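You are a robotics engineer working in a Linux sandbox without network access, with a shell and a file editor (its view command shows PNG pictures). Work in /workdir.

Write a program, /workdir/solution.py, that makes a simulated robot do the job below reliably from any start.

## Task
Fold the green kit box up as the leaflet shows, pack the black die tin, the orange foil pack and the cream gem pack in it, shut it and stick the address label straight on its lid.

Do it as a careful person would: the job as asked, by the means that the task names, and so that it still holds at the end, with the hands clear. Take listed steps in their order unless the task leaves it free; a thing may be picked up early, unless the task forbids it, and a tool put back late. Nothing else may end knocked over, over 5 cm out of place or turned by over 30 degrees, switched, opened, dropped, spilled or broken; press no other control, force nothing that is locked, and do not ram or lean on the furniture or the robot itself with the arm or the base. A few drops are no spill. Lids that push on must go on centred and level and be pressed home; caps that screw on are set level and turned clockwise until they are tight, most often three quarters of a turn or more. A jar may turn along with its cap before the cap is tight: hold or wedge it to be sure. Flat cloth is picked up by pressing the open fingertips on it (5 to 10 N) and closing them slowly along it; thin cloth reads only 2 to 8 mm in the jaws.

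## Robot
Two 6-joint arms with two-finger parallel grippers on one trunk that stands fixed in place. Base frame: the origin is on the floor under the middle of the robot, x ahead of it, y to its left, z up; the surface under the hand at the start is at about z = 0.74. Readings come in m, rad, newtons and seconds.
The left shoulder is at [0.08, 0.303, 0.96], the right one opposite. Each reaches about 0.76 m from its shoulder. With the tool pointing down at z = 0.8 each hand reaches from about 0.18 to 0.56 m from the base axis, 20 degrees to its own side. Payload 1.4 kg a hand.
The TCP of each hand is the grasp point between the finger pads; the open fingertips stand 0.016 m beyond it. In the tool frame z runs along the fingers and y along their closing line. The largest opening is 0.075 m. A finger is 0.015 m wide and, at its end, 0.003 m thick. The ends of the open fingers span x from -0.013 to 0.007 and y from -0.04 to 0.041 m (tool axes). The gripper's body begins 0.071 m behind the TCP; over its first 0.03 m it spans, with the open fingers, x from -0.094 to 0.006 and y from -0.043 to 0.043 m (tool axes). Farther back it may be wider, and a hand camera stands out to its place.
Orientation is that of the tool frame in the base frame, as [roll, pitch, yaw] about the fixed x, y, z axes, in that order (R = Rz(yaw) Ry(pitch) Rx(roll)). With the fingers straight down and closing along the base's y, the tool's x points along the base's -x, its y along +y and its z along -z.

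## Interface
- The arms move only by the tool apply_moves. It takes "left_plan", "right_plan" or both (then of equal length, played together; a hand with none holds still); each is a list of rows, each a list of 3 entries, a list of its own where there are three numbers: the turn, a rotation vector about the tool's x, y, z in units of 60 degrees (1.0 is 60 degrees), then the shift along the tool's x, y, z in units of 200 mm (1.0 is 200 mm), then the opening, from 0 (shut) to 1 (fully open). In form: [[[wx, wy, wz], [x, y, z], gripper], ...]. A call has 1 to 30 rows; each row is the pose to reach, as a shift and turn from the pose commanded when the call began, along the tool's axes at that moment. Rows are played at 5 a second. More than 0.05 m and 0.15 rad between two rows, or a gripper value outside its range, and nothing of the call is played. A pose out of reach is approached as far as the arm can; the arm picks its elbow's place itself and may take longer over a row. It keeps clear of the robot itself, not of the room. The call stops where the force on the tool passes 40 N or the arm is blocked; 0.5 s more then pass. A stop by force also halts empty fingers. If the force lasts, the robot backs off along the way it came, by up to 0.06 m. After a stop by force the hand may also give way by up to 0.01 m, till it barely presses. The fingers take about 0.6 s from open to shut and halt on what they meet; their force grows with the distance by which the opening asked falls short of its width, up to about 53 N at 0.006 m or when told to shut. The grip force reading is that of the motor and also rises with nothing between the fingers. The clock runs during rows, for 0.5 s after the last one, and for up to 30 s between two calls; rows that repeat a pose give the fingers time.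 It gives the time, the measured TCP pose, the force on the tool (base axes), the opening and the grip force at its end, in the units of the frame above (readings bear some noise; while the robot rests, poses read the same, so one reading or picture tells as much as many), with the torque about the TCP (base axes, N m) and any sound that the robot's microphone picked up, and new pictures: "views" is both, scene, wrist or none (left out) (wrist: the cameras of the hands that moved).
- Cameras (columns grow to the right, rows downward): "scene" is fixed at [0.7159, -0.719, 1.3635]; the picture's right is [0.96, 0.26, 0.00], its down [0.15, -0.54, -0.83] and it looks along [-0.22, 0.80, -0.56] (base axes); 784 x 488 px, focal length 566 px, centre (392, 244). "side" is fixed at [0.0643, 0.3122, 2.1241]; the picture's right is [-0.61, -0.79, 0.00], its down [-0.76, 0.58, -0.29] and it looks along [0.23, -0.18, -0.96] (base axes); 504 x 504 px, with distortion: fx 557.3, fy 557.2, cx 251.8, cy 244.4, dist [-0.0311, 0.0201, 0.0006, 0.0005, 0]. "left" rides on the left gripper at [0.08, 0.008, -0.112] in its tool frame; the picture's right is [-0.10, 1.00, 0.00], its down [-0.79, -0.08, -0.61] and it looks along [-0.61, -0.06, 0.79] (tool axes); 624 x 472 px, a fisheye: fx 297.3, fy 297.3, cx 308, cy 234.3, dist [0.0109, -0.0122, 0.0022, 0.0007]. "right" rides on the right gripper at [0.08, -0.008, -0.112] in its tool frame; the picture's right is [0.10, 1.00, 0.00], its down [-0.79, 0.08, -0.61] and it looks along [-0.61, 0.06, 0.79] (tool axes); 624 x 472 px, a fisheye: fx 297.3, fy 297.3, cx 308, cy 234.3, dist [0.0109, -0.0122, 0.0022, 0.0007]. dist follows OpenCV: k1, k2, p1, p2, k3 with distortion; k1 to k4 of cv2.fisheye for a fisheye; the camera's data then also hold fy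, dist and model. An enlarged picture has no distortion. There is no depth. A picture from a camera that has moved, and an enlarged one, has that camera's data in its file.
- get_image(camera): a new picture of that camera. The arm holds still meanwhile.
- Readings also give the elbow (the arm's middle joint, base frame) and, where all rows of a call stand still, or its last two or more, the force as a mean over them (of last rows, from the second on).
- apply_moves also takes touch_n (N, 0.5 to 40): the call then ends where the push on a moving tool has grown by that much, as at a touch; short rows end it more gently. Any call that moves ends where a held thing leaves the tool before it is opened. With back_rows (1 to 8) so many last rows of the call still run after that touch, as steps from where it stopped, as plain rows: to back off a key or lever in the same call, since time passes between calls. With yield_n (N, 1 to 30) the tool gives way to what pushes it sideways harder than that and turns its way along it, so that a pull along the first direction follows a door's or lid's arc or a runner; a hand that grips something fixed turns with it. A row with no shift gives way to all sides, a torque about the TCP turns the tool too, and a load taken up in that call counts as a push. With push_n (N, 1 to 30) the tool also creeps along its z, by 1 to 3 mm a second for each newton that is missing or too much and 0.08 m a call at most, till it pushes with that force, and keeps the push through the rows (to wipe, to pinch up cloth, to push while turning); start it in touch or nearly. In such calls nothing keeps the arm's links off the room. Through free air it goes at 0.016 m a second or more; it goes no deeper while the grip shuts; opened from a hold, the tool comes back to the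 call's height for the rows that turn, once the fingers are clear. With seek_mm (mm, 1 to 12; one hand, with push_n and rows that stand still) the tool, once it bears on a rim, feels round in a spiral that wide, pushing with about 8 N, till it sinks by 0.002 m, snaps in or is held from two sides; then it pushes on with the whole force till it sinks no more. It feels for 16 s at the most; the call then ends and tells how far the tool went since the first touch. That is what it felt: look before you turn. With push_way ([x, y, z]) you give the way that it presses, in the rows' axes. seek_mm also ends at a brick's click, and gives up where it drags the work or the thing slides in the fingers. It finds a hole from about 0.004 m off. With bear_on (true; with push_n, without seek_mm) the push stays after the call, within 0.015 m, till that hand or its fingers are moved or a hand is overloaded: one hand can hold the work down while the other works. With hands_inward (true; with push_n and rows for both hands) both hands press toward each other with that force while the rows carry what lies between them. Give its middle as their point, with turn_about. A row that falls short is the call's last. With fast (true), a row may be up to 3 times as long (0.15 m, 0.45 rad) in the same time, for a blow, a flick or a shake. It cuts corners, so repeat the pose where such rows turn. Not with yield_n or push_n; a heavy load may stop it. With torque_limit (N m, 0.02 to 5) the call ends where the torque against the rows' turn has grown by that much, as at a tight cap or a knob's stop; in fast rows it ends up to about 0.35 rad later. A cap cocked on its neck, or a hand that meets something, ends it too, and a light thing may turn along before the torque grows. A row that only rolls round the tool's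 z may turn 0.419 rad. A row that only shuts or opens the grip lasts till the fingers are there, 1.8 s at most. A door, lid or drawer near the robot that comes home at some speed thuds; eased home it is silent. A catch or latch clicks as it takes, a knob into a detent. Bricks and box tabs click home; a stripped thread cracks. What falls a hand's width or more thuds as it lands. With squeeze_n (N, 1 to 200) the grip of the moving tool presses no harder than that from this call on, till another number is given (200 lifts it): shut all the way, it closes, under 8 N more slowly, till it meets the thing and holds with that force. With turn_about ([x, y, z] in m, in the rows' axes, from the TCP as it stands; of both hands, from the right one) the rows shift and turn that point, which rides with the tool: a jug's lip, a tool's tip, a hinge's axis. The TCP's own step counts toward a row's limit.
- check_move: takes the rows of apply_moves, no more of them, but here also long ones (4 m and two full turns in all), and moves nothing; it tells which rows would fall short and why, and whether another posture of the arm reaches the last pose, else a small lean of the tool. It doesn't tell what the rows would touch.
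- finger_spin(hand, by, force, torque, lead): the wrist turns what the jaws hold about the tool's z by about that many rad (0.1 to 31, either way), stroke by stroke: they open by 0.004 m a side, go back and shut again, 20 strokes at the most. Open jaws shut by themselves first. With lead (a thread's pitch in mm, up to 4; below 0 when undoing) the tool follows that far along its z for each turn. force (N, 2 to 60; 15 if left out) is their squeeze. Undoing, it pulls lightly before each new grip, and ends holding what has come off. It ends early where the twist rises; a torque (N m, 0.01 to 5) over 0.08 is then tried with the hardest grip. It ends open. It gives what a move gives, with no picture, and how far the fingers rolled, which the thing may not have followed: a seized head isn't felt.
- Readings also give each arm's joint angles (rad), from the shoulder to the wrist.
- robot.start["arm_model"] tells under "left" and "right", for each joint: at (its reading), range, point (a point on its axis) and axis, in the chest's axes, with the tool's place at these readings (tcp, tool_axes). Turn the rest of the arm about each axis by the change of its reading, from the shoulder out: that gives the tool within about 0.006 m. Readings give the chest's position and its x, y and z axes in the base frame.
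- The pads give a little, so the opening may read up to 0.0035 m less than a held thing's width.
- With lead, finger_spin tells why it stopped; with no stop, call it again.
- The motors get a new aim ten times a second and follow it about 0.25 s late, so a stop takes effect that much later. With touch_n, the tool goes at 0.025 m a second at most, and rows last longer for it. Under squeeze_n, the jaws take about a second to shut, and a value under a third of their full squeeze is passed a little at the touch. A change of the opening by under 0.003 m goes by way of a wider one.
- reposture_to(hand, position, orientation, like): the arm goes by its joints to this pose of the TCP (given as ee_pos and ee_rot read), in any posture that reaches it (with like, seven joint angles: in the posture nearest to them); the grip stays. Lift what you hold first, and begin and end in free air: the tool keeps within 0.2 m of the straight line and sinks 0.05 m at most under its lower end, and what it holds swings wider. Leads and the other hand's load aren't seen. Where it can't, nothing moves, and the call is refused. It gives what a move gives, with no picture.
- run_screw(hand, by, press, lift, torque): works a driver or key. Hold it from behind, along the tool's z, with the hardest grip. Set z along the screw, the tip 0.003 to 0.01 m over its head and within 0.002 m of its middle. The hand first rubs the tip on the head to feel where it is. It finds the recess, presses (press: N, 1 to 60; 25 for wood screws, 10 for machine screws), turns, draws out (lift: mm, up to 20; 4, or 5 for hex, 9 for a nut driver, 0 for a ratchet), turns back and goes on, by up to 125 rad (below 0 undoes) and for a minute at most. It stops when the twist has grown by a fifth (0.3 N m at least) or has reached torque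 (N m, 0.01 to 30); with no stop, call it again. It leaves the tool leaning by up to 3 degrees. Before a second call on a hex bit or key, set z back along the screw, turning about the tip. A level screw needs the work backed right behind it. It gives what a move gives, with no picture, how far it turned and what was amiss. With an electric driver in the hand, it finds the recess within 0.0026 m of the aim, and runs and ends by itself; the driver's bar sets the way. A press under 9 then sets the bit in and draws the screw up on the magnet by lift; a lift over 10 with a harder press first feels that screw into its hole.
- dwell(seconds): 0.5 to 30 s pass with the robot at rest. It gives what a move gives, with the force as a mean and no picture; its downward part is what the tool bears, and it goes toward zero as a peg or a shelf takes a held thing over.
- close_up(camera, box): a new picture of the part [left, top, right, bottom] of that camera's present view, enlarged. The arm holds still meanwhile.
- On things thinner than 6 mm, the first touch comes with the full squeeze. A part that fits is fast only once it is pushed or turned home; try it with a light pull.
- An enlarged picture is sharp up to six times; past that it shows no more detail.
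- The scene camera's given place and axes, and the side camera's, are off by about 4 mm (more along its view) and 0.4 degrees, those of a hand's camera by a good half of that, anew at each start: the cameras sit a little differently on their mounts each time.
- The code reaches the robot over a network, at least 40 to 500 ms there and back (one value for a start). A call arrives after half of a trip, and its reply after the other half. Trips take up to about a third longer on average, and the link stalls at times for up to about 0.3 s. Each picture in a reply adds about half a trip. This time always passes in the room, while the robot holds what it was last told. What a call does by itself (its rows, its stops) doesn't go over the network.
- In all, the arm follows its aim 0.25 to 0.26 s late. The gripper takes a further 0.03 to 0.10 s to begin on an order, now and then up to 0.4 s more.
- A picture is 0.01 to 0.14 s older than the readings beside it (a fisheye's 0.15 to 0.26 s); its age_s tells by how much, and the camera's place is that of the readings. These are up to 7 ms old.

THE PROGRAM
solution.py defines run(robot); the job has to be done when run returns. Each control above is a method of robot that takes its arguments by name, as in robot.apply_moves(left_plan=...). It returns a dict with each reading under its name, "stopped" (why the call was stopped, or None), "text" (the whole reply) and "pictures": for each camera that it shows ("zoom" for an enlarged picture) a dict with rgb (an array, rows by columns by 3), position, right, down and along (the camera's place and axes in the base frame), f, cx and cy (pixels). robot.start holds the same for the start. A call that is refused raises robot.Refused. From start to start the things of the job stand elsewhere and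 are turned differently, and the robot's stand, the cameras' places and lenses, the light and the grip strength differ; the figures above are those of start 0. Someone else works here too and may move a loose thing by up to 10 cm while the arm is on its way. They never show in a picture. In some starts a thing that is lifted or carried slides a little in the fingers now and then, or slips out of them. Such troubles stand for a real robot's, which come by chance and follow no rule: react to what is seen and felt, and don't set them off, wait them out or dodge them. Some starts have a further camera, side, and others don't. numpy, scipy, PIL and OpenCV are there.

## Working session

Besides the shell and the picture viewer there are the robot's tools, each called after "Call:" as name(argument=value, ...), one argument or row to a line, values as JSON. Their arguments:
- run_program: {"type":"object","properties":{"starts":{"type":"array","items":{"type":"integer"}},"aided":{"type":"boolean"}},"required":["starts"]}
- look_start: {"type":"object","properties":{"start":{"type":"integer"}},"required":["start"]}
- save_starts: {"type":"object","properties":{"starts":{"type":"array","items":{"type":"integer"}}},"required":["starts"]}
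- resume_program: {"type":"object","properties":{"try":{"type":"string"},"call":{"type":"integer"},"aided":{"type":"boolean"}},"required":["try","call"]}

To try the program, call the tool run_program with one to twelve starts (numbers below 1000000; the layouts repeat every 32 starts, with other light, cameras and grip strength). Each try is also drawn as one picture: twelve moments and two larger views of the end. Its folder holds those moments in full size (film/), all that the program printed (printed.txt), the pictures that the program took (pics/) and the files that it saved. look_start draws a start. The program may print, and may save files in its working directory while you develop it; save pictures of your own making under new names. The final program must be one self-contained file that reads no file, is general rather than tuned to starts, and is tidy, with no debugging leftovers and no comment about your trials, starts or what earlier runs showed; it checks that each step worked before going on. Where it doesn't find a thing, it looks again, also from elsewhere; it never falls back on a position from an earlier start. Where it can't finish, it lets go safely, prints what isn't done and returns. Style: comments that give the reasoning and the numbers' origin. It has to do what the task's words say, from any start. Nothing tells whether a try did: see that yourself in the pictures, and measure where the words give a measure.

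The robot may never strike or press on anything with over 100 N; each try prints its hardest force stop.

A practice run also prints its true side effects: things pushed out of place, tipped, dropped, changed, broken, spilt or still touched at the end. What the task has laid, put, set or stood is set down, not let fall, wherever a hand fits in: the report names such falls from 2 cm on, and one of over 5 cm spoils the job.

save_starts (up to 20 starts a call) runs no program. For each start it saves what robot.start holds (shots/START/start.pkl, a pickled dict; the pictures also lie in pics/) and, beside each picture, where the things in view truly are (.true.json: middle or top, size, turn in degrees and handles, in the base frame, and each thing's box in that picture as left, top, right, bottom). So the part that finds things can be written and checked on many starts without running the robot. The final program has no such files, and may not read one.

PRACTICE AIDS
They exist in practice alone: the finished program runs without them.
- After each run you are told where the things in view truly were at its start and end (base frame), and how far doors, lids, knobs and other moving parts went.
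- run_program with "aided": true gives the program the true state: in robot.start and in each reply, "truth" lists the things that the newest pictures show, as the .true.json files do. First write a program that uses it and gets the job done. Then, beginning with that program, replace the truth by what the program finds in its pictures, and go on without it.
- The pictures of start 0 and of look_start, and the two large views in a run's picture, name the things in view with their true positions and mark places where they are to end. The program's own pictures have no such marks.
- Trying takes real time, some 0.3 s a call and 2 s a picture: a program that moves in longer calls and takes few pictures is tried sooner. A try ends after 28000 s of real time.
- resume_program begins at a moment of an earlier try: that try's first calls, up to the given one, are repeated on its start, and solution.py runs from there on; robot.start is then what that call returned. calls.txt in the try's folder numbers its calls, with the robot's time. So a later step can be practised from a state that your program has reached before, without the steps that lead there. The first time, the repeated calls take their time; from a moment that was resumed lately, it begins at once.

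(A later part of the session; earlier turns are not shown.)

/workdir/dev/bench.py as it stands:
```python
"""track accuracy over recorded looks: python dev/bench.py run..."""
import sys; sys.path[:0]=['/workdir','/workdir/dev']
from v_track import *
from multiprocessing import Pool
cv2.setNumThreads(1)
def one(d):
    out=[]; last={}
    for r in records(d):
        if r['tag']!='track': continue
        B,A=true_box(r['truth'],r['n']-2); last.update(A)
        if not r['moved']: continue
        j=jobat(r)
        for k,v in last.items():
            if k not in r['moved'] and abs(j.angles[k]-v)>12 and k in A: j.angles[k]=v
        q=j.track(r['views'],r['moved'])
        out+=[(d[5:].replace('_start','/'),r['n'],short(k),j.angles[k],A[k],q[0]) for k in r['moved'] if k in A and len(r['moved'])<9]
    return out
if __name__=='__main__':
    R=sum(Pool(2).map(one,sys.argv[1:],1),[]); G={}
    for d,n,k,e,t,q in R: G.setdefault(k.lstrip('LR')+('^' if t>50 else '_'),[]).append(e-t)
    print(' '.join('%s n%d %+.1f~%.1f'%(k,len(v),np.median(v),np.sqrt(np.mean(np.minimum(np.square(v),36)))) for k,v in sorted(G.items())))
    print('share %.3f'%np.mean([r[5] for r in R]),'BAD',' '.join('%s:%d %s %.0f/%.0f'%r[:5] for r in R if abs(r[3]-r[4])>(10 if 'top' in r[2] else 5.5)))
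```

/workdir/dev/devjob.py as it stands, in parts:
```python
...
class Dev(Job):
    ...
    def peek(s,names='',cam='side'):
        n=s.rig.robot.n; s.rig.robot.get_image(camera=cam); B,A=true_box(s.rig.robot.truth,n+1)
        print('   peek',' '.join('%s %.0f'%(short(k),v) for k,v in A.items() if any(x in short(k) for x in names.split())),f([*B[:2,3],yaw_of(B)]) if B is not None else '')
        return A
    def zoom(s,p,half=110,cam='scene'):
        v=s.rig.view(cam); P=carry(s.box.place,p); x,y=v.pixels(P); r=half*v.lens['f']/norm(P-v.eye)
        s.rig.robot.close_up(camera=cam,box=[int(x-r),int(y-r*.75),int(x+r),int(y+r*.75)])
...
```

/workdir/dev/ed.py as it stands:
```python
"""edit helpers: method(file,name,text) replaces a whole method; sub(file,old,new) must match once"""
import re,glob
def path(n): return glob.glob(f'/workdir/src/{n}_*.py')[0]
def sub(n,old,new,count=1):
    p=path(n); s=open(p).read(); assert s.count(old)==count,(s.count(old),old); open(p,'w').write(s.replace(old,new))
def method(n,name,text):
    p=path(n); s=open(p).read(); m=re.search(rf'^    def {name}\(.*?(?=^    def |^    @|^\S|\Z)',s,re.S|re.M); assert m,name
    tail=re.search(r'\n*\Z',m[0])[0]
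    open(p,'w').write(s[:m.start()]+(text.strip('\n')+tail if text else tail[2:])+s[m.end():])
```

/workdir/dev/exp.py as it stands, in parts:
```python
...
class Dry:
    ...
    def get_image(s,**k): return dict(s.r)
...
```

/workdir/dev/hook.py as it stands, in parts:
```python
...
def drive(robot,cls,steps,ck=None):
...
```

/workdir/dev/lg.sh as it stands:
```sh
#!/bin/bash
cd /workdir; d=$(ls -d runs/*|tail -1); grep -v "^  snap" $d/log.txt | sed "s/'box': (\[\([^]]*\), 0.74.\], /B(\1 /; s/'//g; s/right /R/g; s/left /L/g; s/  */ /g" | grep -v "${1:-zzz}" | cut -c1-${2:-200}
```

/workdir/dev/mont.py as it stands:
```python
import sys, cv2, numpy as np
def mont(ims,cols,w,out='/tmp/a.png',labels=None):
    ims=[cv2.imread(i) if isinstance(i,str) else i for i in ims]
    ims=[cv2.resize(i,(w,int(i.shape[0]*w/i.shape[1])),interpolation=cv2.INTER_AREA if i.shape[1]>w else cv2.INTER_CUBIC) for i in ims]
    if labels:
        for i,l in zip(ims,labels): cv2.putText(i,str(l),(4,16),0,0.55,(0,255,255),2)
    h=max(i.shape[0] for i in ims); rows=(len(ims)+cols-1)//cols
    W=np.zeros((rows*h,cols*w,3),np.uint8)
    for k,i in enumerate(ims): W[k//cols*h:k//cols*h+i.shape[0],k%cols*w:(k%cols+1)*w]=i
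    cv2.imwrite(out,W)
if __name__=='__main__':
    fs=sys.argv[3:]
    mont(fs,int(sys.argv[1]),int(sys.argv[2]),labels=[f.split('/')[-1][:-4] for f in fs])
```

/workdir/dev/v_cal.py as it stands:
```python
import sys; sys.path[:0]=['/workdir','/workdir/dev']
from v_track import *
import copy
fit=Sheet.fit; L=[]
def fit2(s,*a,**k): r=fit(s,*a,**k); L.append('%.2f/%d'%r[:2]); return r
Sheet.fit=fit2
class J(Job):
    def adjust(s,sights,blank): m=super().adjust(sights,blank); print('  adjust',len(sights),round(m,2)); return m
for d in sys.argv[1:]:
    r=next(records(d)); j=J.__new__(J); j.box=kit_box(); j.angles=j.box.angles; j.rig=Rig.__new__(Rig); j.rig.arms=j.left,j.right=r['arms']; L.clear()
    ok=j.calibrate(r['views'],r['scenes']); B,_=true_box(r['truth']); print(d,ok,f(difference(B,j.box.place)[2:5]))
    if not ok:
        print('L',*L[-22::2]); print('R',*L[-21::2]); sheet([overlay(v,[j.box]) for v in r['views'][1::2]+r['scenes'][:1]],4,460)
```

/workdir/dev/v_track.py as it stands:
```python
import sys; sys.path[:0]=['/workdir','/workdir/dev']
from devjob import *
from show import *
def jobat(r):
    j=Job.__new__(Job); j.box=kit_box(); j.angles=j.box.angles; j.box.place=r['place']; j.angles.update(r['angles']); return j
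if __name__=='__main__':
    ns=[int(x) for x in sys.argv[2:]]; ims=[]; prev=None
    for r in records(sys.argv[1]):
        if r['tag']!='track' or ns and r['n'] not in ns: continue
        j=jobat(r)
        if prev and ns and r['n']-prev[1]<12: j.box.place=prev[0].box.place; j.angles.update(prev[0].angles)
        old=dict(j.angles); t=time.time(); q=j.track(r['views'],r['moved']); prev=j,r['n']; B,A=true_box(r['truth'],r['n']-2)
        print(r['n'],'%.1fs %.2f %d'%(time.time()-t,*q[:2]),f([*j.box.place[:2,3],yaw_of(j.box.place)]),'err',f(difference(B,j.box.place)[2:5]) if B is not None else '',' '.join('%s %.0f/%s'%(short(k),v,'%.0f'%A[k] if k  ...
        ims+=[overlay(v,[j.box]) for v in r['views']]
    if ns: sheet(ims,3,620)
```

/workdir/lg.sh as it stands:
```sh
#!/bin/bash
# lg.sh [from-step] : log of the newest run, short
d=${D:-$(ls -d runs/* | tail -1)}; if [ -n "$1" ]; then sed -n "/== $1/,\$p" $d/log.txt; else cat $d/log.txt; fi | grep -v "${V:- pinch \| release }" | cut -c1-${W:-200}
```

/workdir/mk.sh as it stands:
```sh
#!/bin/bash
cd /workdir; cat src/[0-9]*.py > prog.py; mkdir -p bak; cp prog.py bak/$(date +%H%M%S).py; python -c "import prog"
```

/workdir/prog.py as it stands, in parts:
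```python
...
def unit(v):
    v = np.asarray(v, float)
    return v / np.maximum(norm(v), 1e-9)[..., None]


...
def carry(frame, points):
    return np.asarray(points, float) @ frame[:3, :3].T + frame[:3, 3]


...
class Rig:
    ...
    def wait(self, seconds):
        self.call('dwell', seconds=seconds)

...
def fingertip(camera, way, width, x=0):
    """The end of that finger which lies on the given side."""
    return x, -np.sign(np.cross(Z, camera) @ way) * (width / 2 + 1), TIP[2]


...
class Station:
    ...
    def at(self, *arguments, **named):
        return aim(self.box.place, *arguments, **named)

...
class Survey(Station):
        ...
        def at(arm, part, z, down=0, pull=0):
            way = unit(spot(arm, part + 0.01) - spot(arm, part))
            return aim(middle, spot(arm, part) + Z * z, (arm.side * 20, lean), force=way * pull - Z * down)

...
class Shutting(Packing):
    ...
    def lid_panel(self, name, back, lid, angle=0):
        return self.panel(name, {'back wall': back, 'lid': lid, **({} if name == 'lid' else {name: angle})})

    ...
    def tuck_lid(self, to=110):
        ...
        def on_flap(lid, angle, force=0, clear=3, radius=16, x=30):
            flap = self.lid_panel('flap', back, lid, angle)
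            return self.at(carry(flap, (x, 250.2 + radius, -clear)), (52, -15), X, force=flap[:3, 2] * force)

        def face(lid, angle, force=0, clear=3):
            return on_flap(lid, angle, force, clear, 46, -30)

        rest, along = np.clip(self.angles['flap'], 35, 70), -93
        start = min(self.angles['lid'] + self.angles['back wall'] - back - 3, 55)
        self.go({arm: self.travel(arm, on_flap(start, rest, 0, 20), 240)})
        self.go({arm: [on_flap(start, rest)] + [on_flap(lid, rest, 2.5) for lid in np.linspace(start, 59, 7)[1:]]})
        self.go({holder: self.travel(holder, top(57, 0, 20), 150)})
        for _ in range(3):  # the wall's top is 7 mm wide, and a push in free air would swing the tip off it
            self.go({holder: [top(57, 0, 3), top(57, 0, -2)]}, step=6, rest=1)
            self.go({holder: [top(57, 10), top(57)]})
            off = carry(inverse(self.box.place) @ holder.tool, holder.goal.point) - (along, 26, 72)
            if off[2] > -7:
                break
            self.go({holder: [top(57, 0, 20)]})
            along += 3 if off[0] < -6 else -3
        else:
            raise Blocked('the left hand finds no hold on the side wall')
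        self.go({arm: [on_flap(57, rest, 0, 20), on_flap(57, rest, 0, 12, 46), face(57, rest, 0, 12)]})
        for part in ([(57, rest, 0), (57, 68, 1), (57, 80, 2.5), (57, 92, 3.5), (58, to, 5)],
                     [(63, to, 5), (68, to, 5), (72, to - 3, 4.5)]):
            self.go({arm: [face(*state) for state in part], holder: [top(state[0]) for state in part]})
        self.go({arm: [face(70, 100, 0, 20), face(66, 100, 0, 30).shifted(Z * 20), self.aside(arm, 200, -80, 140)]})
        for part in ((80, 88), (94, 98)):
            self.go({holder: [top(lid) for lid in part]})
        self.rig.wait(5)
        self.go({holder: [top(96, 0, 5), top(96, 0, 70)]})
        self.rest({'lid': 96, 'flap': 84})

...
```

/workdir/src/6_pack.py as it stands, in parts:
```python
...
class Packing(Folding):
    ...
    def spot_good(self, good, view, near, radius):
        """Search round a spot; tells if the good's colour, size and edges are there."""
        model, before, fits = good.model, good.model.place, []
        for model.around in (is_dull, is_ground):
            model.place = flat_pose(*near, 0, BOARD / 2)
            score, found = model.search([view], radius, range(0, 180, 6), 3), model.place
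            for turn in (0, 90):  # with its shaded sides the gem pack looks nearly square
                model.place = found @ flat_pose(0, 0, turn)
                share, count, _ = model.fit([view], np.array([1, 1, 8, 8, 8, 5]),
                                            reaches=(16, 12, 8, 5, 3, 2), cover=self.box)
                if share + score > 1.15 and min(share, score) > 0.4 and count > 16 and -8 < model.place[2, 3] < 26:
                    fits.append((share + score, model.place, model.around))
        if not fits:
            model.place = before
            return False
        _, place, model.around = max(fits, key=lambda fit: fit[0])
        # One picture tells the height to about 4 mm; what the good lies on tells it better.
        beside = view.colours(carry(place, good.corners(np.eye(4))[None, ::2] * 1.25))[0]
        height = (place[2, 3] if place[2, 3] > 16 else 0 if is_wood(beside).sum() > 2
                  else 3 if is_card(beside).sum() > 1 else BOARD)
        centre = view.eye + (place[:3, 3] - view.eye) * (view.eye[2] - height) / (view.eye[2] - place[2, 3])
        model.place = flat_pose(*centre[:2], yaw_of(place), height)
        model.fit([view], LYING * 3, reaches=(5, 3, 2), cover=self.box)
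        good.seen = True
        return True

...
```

```bash
cd /workdir; sed -i 's/share + score > 1.15 and min(share, score) > 0.4 and count > 16/share + score > 1.15 and share > 0.4 and score > 0.25 and count > 16/' src/6_pack.py; ./mk.sh && echo ok
```

```text
ok
```

Call:
resume_program(
  try="088_start4",
  call=503,
  aided=true,
)

```text
start 4: the program ran to its end; ended at 900 s after 54 calls; force stops 0; side effects: none; picture: runs/089_start4/film.png
truly, at the start (base frame, m): green kit box middle [0.495, -0.141, 0.741], turned 95.0 degrees; black die tin middle [0.392, 0.43, 0.757], turned 28.0 degrees; green kit box inside top [0.491, -0.141, 0.743], turned 95.0 degrees; orange foil pack middle [0.432, 0.344, 0.758], turned 25.0 degrees; cream gem pack middle [0.469, 0.262, 0.757], turned 21.0 degrees; address label middle [0.384, -0.495, 0.815], turned -75.0 degrees; green kit box lid middle [0.305, -0.156, 0.741], turned to 0.0 degrees (shut 90.0, open 0.0); green kit box tuck flap middle [0.215, -0.164, 0.741], turned to -0.0 degrees (shut 90.0, open 0.0); kit goods board middle [0.432, 0.344, 0.744], turned 25.0 degrees; green kit box back wall middle [0.399, -0.149, 0.741], turned to -0.0 degrees (shut 90.0, open 0.0); green kit box right lid wing middle [0.296, -0.044, 0.741], turned to 0.0 degrees (shut 90.0, open 0.0); green kit box left lid wing middle [0.314, -0.269, 0.741], turned to 0.0 degrees (shut 90.0, open 0.0); green kit box right inner wall middle [0.478, 0.066, 0.741], turned to 0.0 degrees (shut 90.0, open 0.0); green kit box right back ear middle [0.391, -0.027, 0.741], turned to 0.0 degrees (shut 90.0, open 0.0); green kit box left back ear middle [0.41, -0.271, 0.741], turned to 0.0 degrees (shut 90.0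, open 0.0); green kit box right wall top middle [0.481, 0.029, 0.741], turned to 0.0 degrees (shut 90.0, open 0.0)
truly, at the end (base frame, m): green kit box middle [0.426, -0.056, 0.741], turned -77.0 degrees; black die tin middle [0.406, -0.078, 0.751], turned -77.0 degrees; green kit box inside top [0.43, -0.055, 0.743], turned -77.0 degrees; orange foil pack middle [0.464, -0.065, 0.752], turned -78.0 degrees; cream gem pack middle [0.399, -0.006, 0.751], turned -167.0 degrees; address label middle [0.384, -0.495, 0.815], turned -75.0 degrees; green kit box right wall top middle [0.447, -0.148, 0.811], turned to 88.6 degrees (shut 90.0, open 0.0); green kit box left wall top middle [0.405, 0.037, 0.811], turned to 88.3 degrees (shut 90.0, open 0.0); green kit box right lid wing middle [0.45, -0.139, 0.825], turned to 90.2 degrees (shut 90.0, open 0.0); green kit box left lid wing middle [0.411, 0.031, 0.825], turned to 88.4 degrees (shut 90.0, open 0.0); green kit box right front ear middle [0.415, -0.156, 0.774], turned to 89.6 degrees (shut 90.0, open 0.0); green kit box right outer wall middle [0.448, -0.152, 0.776], turned to 89.6 degrees (shut 90.0, open 0.0); green kit box left outer wall middle [0.405, 0.041, 0.776], turned to 89.6 degrees (shut 90.0, open 0.0); green kit box left front ear middle [0.373, 0.03, 0.774], turned to 89.6 degrees (shut 90.0, open 0.0); green kit box right inner wall middle [0.446, -0.145, 0.777], turned to 90.8 degrees (shut 90.0, open 0.0); green kit box left inner wall middle [0.406, 0.034, 0.777], turned to 91.1 degrees (shut 90.0, open 0.0)
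truly, parts that move: green kit box lid turns from 90 (shut) to 0 (open) degrees: 0 at the start, -4 to 93.5 on the way, 59.8 at the end; green kit box tuck flap turns from 90 (shut) to 0 (open) degrees: -0 at the start, -0 to 109.1 on the way, 34.9 at the end; green kit box back wall turns from 90 (shut) to 0 (open) degrees: -0 at the start, -0.2 to 90 on the way, 84.4 at the end; green kit box right lid wing turns from 90 (shut) to 0 (open) degrees: 0 at the start, 0 to 158.6 on the way, 90.2 at the end; green kit box left lid wing turns from 90 (shut) to 0 (open) degrees: 0 at the start, 0 to 149.3 on the way, 88.4 at the end; green kit box right inner wall turns from 90 (shut) to 0 (open) degrees: 0 at the start, 0 to 137.5 on the way, 90.8 at the end; green kit box right back ear turns from 90 (shut) to 0 (open) degrees: 0 at the start, 0 to 152 on the way, 89.5 at the end; green kit box left back ear turns from 90 (shut) to 0 (open) degrees: 0 at the start, 0 to 151.2 on the way, 89.5 at the end
```

```bash
cd /workdir; W=150 V='press_label\|pinch\|release' ./lg.sh
```

```text
  . 504 tuck_lid R (30,-40,169) e(1.1,-0.8,2) r0 F(1,-1,2) w0.0
  . 505 tuck_lid R (30,-44,144) e(2.5,-2.5,-3) r1 F(0,4,-0) w0.0
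  . 506 tuck_lid L (-93,26,92) e(-0.9,1.7,0.8) r1 F(-1,-1,2) w66.0
  . 507 tuck_lid L (-93,26,70) e(0.1,0.7,2.8) r1 F(0,1,4) w65.7
  . 508 tuck_lid L (-93,26,72) e(-2.4,0.8,-2.9) r1 F(-0,3,17) w65.1
  . 509 tuck_lid R (-30,-72,154) e(-0.3,-2.8,-0.1) r0 F(2,-3,-0) w0.0
  . 510 tuck_lid R (-30,-45,101) e(2.4,-0.3,0.2) r1 F(0,-6,2) w0.0 L (-93,26,72) e(-1.2,0.6,-2.8) r0 F(0,0,15) w65.1
  . 511 tuck_lid R (-30,-51,73) e(-6.3,2.4,9.5) r3 F(1,-4,8) w0.0 L (-93,26,72) e(-0,0.5,-2.6) r1 F(-2,-3,16) w65.4
  . 512 tuck_lid R (200,-80,140) e(-0.1,-0.3,0.6) r0 F(-0,-4,0) w0.0
  . 513 tuck_lid L (-93,26,72) e(0.8,0.3,-2.3) r1 F(-3,-2,15) w65.7
  . 514 tuck_lid L (-93,26,72) e(1.8,-0.4,0.1) r2 F(-7,-1,19) w65.4
  . 516 tuck_lid L (-93,26,142) e(0.6,-0.5,-0.2) r1 F(3,3,-0) w66.0
 look 521 0.60 855 (415,-56,-83) err (-0.2,2.1,-3.7) back 86/? lid 57/? flap 43/? Rfrontear 83/90 Rwalltop 93/89 Lfrontear 82/90 Lwalltop 94/88
  . 522 tuck_lid R (30,-40,169) e(0.7,0.1,1.2) r0 F(0,0,2) w0.0
  . 523 tuck_lid R (30,-44,144) e(2.4,-2.6,-3.1) r1 F(1,2,1) w0.0
  . 524 tuck_lid L (-93,26,92) e(-0.1,0.5,2.4) r1 F(0,0,1) w66.0
  . 525 tuck_lid L (-93,26,70) e(0.1,0.3,2.5) r0 F(-1,-1,4) w65.7
  . 526 tuck_lid L (-93,26,72) e(-2.3,-0.2,-2.9) r1 F(-1,-3,16) w65.1
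  . 527 tuck_lid R (-30,-72,155) e(1.4,-2.3,0.7) r0 F(2,-4,0) w0.0
  . 528 tuck_lid R (-30,-45,101) e(1.7,-1.3,0.1) r0 F(0,-6,1) w0.0 L (-93,26,72) e(-0.6,-0.8,-3) r1 F(-2,-1,15) w65.1
  . 529 tuck_lid R (-30,-51,73) e(-5.2,1.9,9.6) r2 F(1,-4,7) w0.0 L (-93,26,72) e(0.2,-0.6,-2.4) r0 F(-2,-2,14) w65.4
  . 530 tuck_lid R (200,-80,140) e(-0.2,-0.1,0.8) r1 F(-0,-4,-0) w0.0
  . 531 tuck_lid L (-93,26,72) e(1.2,-0.8,-2.1) r1 F(-3,-2,16) w65.7
  . 532 tuck_lid L (-93,26,72) e(2.1,-1.3,-0.1) r2 F(-8,-2,19) w65.4
  . 534 tuck_lid L (-93,26,142) e(2.1,0.4,0.2) r1 F(-5,-5,-2) w66.0
 look 539 0.60 853 (418,-57,-81) err (-0.4,2.1,-3.6) lid 58/? flap 41/? Rfrontear 84/90 Rwalltop 93/89 Lfrontear 83/90 Lwalltop 94/88
  . 540 tuck_lid R (30,-39,170) e(1.1,-0.5,0.6) r0 F(-0,-0,2) w0.0
  . 541 tuck_lid R (30,-44,145) e(2.7,-2.9,-2.1) r1 F(0,1,2) w0.0
  . 542 tuck_lid L (-93,26,92) e(-1.3,0.8,2.6) r1 F(0,0,1) w66.0
  . 543 tuck_lid L (-93,26,70) e(0.4,0.9,2.6) r0 F(-1,-1,4) w65.7
  . 544 tuck_lid L (-93,26,72) e(-1.9,0.6,-2.8) r1 F(-0,2,18) w65.1
  . 545 tuck_lid R (-30,-72,157) e(-1,-1.4,0.7) r0 F(-1,3,-1) w0.0
  . 546 tuck_lid R (-30,-45,101) e(-0,0.3,1) r1 F(1,-7,3) w0.0 L (-93,26,72) e(-0.3,0.7,-2.9) r0 F(0,-0,15) w65.1
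  . 547 tuck_lid R (-30,-51,73) e(-4.9,3,8.6) r2 F(1,-3,7) w0.0 L (-93,26,72) e(0.8,0.8,-2.3) r1 F(-3,-1,15) w65.4
  . 548 tuck_lid R (200,-80,140) e(-0.4,-0.4,1) r1 F(1,-4,-1) w0.0
  . 549 tuck_lid L (-93,26,72) e(1.5,0.8,-2.4) r1 F(-4,-2,17) w65.7
  . 550 tuck_lid L (-93,26,72) e(2.5,0.1,-0.6) r2 F(-7,-1,19) w65.4
  . 552 tuck_lid L (-93,26,142) e(-1.5,0.3,-1.7) r1 F(-2,-2,-2) w66.0
 look 557 0.61 884 (423,-58,-78) err (-1.0,1.7,-3.3) lid 58/? flap 38/? Rfrontear 84/90 Rwalltop 92/89 Lfrontear 84/90 Lwalltop 94/88
FAILED Unfinished('the lid is not shut') ['shut_lid:1723', 'until:1000']
== failed call 557 t 900
```

```bash
cd /workdir; grep -l "== shut_lid" runs/*/log.txt | tr '\n' ' '; d=$(grep -l "== shut_lid" runs/07[89]*/log.txt | tail -1); grep -h tuck_lid $d | cut -c1-140 | tail -8; cat > solution.py <<'EOF'
import sys; sys.path[:0]=['/workdir','/workdir/dev']
from devjob import *
class D(Dev):
    def go(s,paths,**k):
        super().go(paths,_frame=sys._getframe(1),**k)
        if sys._getframe(1).f_code.co_name=='tuck_lid' and len(paths)==2 or s.right in paths and getattr(s,'k',0)>1:
            s.rig.wait(.5); s.zoom((0,-30,95),110); s.rig.robot.get_image(camera='right'); s.peek('lid flap back front','left')
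        s.k=getattr(s,'k',0)+1
def run(robot): drive(robot,D,['tuck_lid'],'/workdir/runs/088_start4/failed.pkl')
EOF
```

```text
(no output)
```

Call:
resume_program(
  try="088_start4",
  call=503,
  aided=true,
)

```text
start 4: the program ran to its end; ended at 842 s after 42 calls; force stops 0; side effects: none; picture: runs/090_start4/film.png
truly, at the start (base frame, m): green kit box middle [0.495, -0.141, 0.741], turned 95.0 degrees; black die tin middle [0.392, 0.43, 0.757], turned 28.0 degrees; green kit box inside top [0.491, -0.141, 0.743], turned 95.0 degrees; orange foil pack middle [0.432, 0.344, 0.758], turned 25.0 degrees; cream gem pack middle [0.469, 0.262, 0.757], turned 21.0 degrees; address label middle [0.384, -0.495, 0.815], turned -75.0 degrees; green kit box lid middle [0.305, -0.156, 0.741], turned to 0.0 degrees (shut 90.0, open 0.0); green kit box tuck flap middle [0.215, -0.164, 0.741], turned to -0.0 degrees (shut 90.0, open 0.0); kit goods board middle [0.432, 0.344, 0.744], turned 25.0 degrees; green kit box back wall middle [0.399, -0.149, 0.741], turned to -0.0 degrees (shut 90.0, open 0.0); green kit box right lid wing middle [0.296, -0.044, 0.741], turned to 0.0 degrees (shut 90.0, open 0.0); green kit box left lid wing middle [0.314, -0.269, 0.741], turned to 0.0 degrees (shut 90.0, open 0.0); green kit box right inner wall middle [0.478, 0.066, 0.741], turned to 0.0 degrees (shut 90.0, open 0.0); green kit box right back ear middle [0.391, -0.027, 0.741], turned to 0.0 degrees (shut 90.0, open 0.0); green kit box left back ear middle [0.41, -0.271, 0.741], turned to 0.0 degrees (shut 90.0, open 0.0); green kit box right wall top middle [0.481, 0.029, 0.741], turned to 0.0 degrees (shut 90.0, open 0.0)
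truly, at the end (base frame, m): green kit box middle [0.415, -0.052, 0.741], turned -83.0 degrees; black die tin middle [0.393, -0.072, 0.751], turned -82.0 degrees; green kit box inside top [0.419, -0.052, 0.743], turned -83.0 degrees; orange foil pack middle [0.452, -0.065, 0.752], turned -83.0 degrees; cream gem pack middle [0.393, 0.0, 0.751], turned -172.0 degrees; address label middle [0.384, -0.495, 0.815], turned -75.0 degrees; green kit box right wall top middle [0.427, -0.147, 0.811], turned to 88.7 degrees (shut 90.0, open 0.0); green kit box right lid wing middle [0.431, -0.138, 0.825], turned to 90.2 degrees (shut 90.0, open 0.0); green kit box left wall top middle [0.403, 0.042, 0.811], turned to 88.5 degrees (shut 90.0, open 0.0); green kit box left lid wing middle [0.408, 0.035, 0.825], turned to 88.4 degrees (shut 90.0, open 0.0); green kit box right outer wall middle [0.428, -0.15, 0.776], turned to 89.6 degrees (shut 90.0, open 0.0); green kit box left outer wall middle [0.403, 0.045, 0.776], turned to 89.6 degrees (shut 90.0, open 0.0); green kit box left front ear middle [0.37, 0.038, 0.774], turned to 89.6 degrees (shut 90.0, open 0.0); green kit box right inner wall middle [0.427, -0.143, 0.777], turned to 90.7 degrees (shut 90.0, open 0.0); green kit box left inner wall middle [0.404, 0.038, 0.777], turned to 90.9 degrees (shut 90.0, open 0.0); green kit box tuck flap middle [0.356, -0.06, 0.879], turned to 39.3 degrees (shut 90.0, open 0.0)
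truly, parts that move: green kit box lid turns from 90 (shut) to 0 (open) degrees: 0 at the start, 0 to 93.1 on the way, 59.3 at the end; green kit box tuck flap turns from 90 (shut) to 0 (open) degrees: -0 at the start, -0 to 48.1 on the way, 39.3 at the end; green kit box back wall turns from 90 (shut) to 0 (open) degrees: -0 at the start, -0 to 90 on the way, 84.4 at the end; green kit box right lid wing turns from 90 (shut) to 0 (open) degrees: 0 at the start, 0 to 90.3 on the way, 90.2 at the end; green kit box left lid wing turns from 90 (shut) to 0 (open) degrees: 0 at the start, 0 to 89.2 on the way, 88.4 at the end; green kit box right inner wall turns from 90 (shut) to 0 (open) degrees: 0 at the start, 0 to 90.7 on the way, 90.7 at the end; green kit box right back ear turns from 90 (shut) to 0 (open) degrees: 0 at the start, 0 to 0 on the way, 0 at the end; green kit box left back ear turns from 90 (shut) to 0 (open) degrees: 0 at the start, 0 to 0 on the way, 0 at the end
```

```bash
cd /workdir; W=150 V='press_label\|pinch\|release' ./lg.sh | grep peek; d=$(ls -d runs/* | tail -1); python dev/mont.py 4 470 $(ls $d/pics/*zoom.png | head -4) $(ls $d/pics/*left.png | tail -n +2 | head -4)
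```

```text
   peek lid 57 back 90 flap 43 Lfrontear 90 front 91 (412,-50,-86)
   peek lid 83 back 84 flap 48 Lfrontear 90 front 91 Rfrontear 90 (417,-52,-84)
   peek lid 92 back 84 flap 35 Lfrontear 90 front 91 Rfrontear 90 (417,-52,-83)
   peek lid 72 back 84 flap 46 Lfrontear 90 front 91 (417,-52,-83)
   peek flap 39 Lfrontear 90 front 91 (415,-52,-83)
```

View /tmp/a.png

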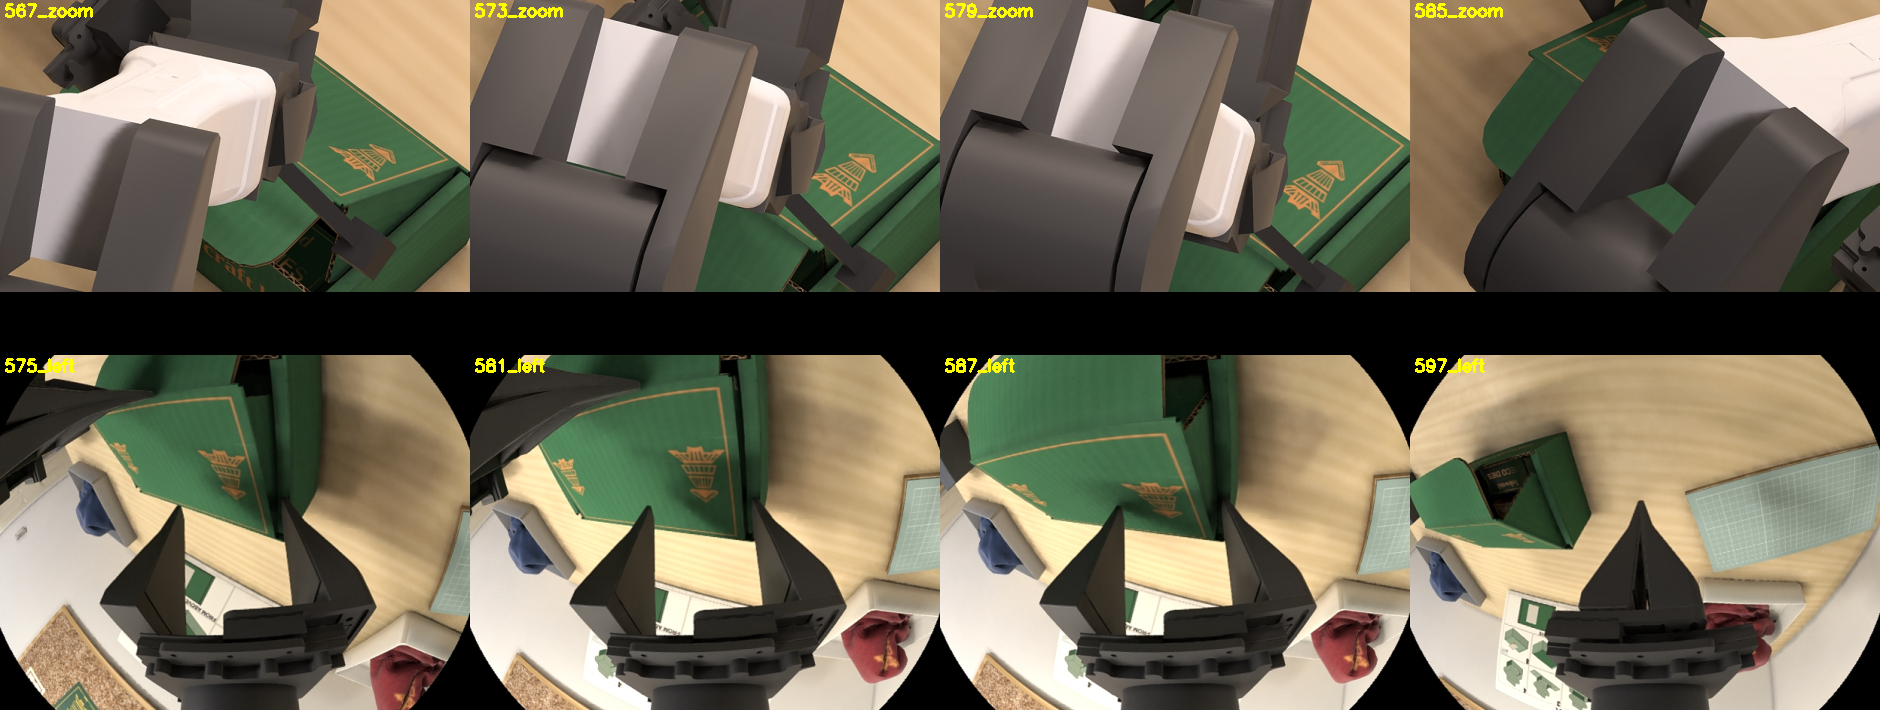

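```bash
cd /workdir; cat > /tmp/e.py <<'EOF'
import sys; sys.path.insert(0,'dev')
from ed import *
sub(7,"""        def face(lid, angle, force=0, clear=3):
            return on_flap(lid, angle, force, clear, 46, -30)
""","""        def face(lid, angle, force=0, clear=3):
            return on_flap(lid, angle, force, clear, 46, -30)

        def edge(angle, force=0, shift=0):
            # A push on a flap that is bent little would only lower the lid, so at first the
            # finger's back pushes its edge toward the lid's crease.
            spot = carry(self.lid_panel('flap', back, 57, angle), (-15, 312, 0))
            return self.at(spot + shift, (52, np.interp(angle, (45, 95), (10, -15))), X, 0,
                           (0, 5.5 * fingertip(X, Y, 0)[1], -5), unit((-15, 68, 70) - spot) * force)
""")
sub(7,"""        self.go({arm: [on_flap(57, rest, 0, 20), on_flap(57, rest, 0, 12, 46), face(57, rest, 0, 12)]})
        for part in ([(57, rest, 0), (57, 68, 1), (57, 80, 2.5), (57, 92, 3.5), (58, to, 5)],
""","""        self.go({arm: [on_flap(57, rest, 0, 20), edge(rest, 0, (0, -15, 35)), edge(rest, 0, -Y * 15)]})
        self.go({arm: [edge(angle, 2.5 * (angle - rest) / (85 - rest)) for angle in np.linspace(rest, 85, 5)]}, step=15)
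        for part in ([(57, 95, 3.5), (58, to, 5)],
""")
EOF
python /tmp/e.py && ./mk.sh; cat > solution.py <<'EOF'
import sys; sys.path[:0]=['/workdir','/workdir/dev']
from devjob import *
class D(Dev):
    def go(s,paths,**k):
        super().go(paths,_frame=sys._getframe(1),**k)
        if sys._getframe(1).f_code.co_name=='tuck_lid' and s.right in paths and getattr(s,'k',0)>1: s.peek('lid flap back','left')
        s.k=getattr(s,'k',0)+1
def run(robot): drive(robot,D,['tuck_lid'],'/workdir/runs/088_start4/failed.pkl')
EOF
```

```text
(no output)
```

Call:
resume_program(
  try="088_start4",
  call=503,
  aided=true,
)

```text
start 4: the program ran to its end; ended at 835 s after 24 calls; force stops 0; side effects: none; picture: runs/091_start4/film.png
truly, at the start (base frame, m): green kit box middle [0.495, -0.141, 0.741], turned 95.0 degrees; black die tin middle [0.392, 0.43, 0.757], turned 28.0 degrees; green kit box inside top [0.491, -0.141, 0.743], turned 95.0 degrees; orange foil pack middle [0.432, 0.344, 0.758], turned 25.0 degrees; cream gem pack middle [0.469, 0.262, 0.757], turned 21.0 degrees; address label middle [0.384, -0.495, 0.815], turned -75.0 degrees; green kit box lid middle [0.305, -0.156, 0.741], turned to 0.0 degrees (shut 90.0, open 0.0); green kit box tuck flap middle [0.215, -0.164, 0.741], turned to -0.0 degrees (shut 90.0, open 0.0); kit goods board middle [0.432, 0.344, 0.744], turned 25.0 degrees; green kit box back wall middle [0.399, -0.149, 0.741], turned to -0.0 degrees (shut 90.0, open 0.0); green kit box right lid wing middle [0.296, -0.044, 0.741], turned to 0.0 degrees (shut 90.0, open 0.0); green kit box left lid wing middle [0.314, -0.269, 0.741], turned to 0.0 degrees (shut 90.0, open 0.0); green kit box right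 inner wall middle [0.478, 0.066, 0.741], turned to 0.0 degrees (shut 90.0, open 0.0); green kit box right back ear middle [0.391, -0.027, 0.741], turned to 0.0 degrees (shut 90.0, open 0.0); green kit box left back ear middle [0.41, -0.271, 0.741], turned to 0.0 degrees (shut 90.0, open 0.0); green kit box right wall top middle [0.481, 0.029, 0.741], turned to 0.0 degrees (shut 90.0, open 0.0)
truly, at the end (base frame, m): address label middle [0.384, -0.495, 0.815], turned -75.0 degrees; green kit box right wall top middle [0.424, -0.147, 0.811], turned to 88.6 degrees (shut 90.0, open 0.0); green kit box left wall top middle [0.406, 0.042, 0.811], turned to 88.5 degrees (shut 90.0, open 0.0); green kit box right front ear middle [0.389, -0.15, 0.776], turned to 89.5 degrees (shut 90.0, open 0.0); green kit box right outer wall middle [0.424, -0.151, 0.776], turned to 89.6 degrees (shut 90.0, open 0.0); green kit box left front ear middle [0.372, 0.039, 0.776], turned to 89.5 degrees (shut 90.0, open 0.0); green kit box left outer wall middle [0.406, 0.046, 0.776], turned to 89.6 degrees (shut 90.0, open 0.0); green kit box right inner wall middle [0.423, -0.143, 0.777], turned to 90.8 degrees (shut 90.0, open 0.0); green kit box right lid wing middle [0.432, -0.138, 0.783], turned to 90.3 degrees (shut 90.0, open 0.0); green kit box left inner wall middle [0.407, 0.039, 0.777], turned to 90.9 degrees (shut 90.0, open 0.0); green kit box left lid wing middle [0.416, 0.035, 0.783], turned to 89.1 degrees (shut 90.0, open 0.0); green kit box lid middle [0.423, -0.052, 0.808], turned to 97.4 degrees (shut 90.0, open 0.0); green kit box tuck flap middle [0.36, -0.057, 0.776], turned to 81.5 degrees (shut 90.0, open 0.0); green kit box front wall middle [0.353, -0.058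, 0.776], turned to 87.8 degrees (shut 90.0, open 0.0); kit goods board middle [0.429, 0.352, 0.744], turned 24.0 degrees; label feeder middle [0.421, -0.486, 0.777], turned -75.0 degrees
truly, parts that move: green kit box lid turns from 90 (shut) to 0 (open) degrees: 0 at the start, 0 to 97.4 on the way, 97.4 at the end; green kit box tuck flap turns from 90 (shut) to 0 (open) degrees: -0 at the start, -0 to 105.2 on the way, 81.5 at the end; green kit box back wall turns from 90 (shut) to 0 (open) degrees: -0 at the start, -0 to 90 on the way, 84.3 at the end; green kit box right lid wing turns from 90 (shut) to 0 (open) degrees: 0 at the start, 0 to 90.3 on the way, 90.3 at the end; green kit box left lid wing turns from 90 (shut) to 0 (open) degrees: 0 at the start, 0 to 89.2 on the way, 89.1 at the end; green kit box right inner wall turns from 90 (shut) to 0 (open) degrees: 0 at the start, 0 to 90.8 on the way, 90.8 at the end; green kit box right back ear turns from 90 (shut) to 0 (open) degrees: 0 at the start, 0 to 0 on the way, 0 at the end; green kit box left back ear turns from 90 (shut) to 0 (open) degrees: 0 at the start, 0 to 0 on the way, 0 at the end
```

```bash
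cd /workdir; W=130 ./lg.sh | tail -n +6
```

```text
  . 509 tuck_lid R (-15,-102,141) e(-0.1,-0.1,0.6) r0 F(0,1,2) w0.0
   peek lid 56 back 90 flap 43 (412,-50,-86)
  . 511 tuck_lid R (-15,-69,101) e(0.2,-0.5,1.3) r0 F(1,-3,3) w0.0
   peek lid 61 back 84 flap 87 (412,-50,-86)
  . 513 tuck_lid R (-30,-45,101) e(3.9,-9.6,-6.7) r3 F(-2,-7,-0) w0.0 L (-93,26,72) e(-0.5,0.3,-2.4) r1 F(-2,-1,14) w65.7
   peek lid 55 back 84 flap 100 (415,-52,-85)
  . 515 tuck_lid R (-30,-51,73) e(3,-0.1,-0.9) r1 F(1,-2,1) w0.0 L (-93,26,72) e(1.6,2.5,-2.4) r1 F(-3,-1,15) w65.4
   peek lid 69 back 84 flap 105 (415,-52,-85)
  . 517 tuck_lid R (200,-80,140) e(-0.5,-0.7,-0.3) r1 F(1,-4,-1) w0.0
   peek lid 69 back 84 flap 96 (415,-52,-85)
  . 519 tuck_lid L (-93,26,72) e(2.3,2.9,-2.2) r1 F(-3,-2,16) w65.7
  . 520 tuck_lid L (-93,26,72) e(3.3,2.5,-2.3) r1 F(-4,-3,16) w65.7
  . 522 tuck_lid L (-93,26,142) e(-0.8,1.3,-0.2) r1 F(3,3,1) w66.0
 look 527 0.67 1017 (412,-55,-86) err (-0.5,2.8,-2.8) back 85/? lid 96/97 flap 79/82 Rfrontear 83/90 Rwalltop 94/89 Lfrontear 82/9
== tuck_lid call 527 t 835
```

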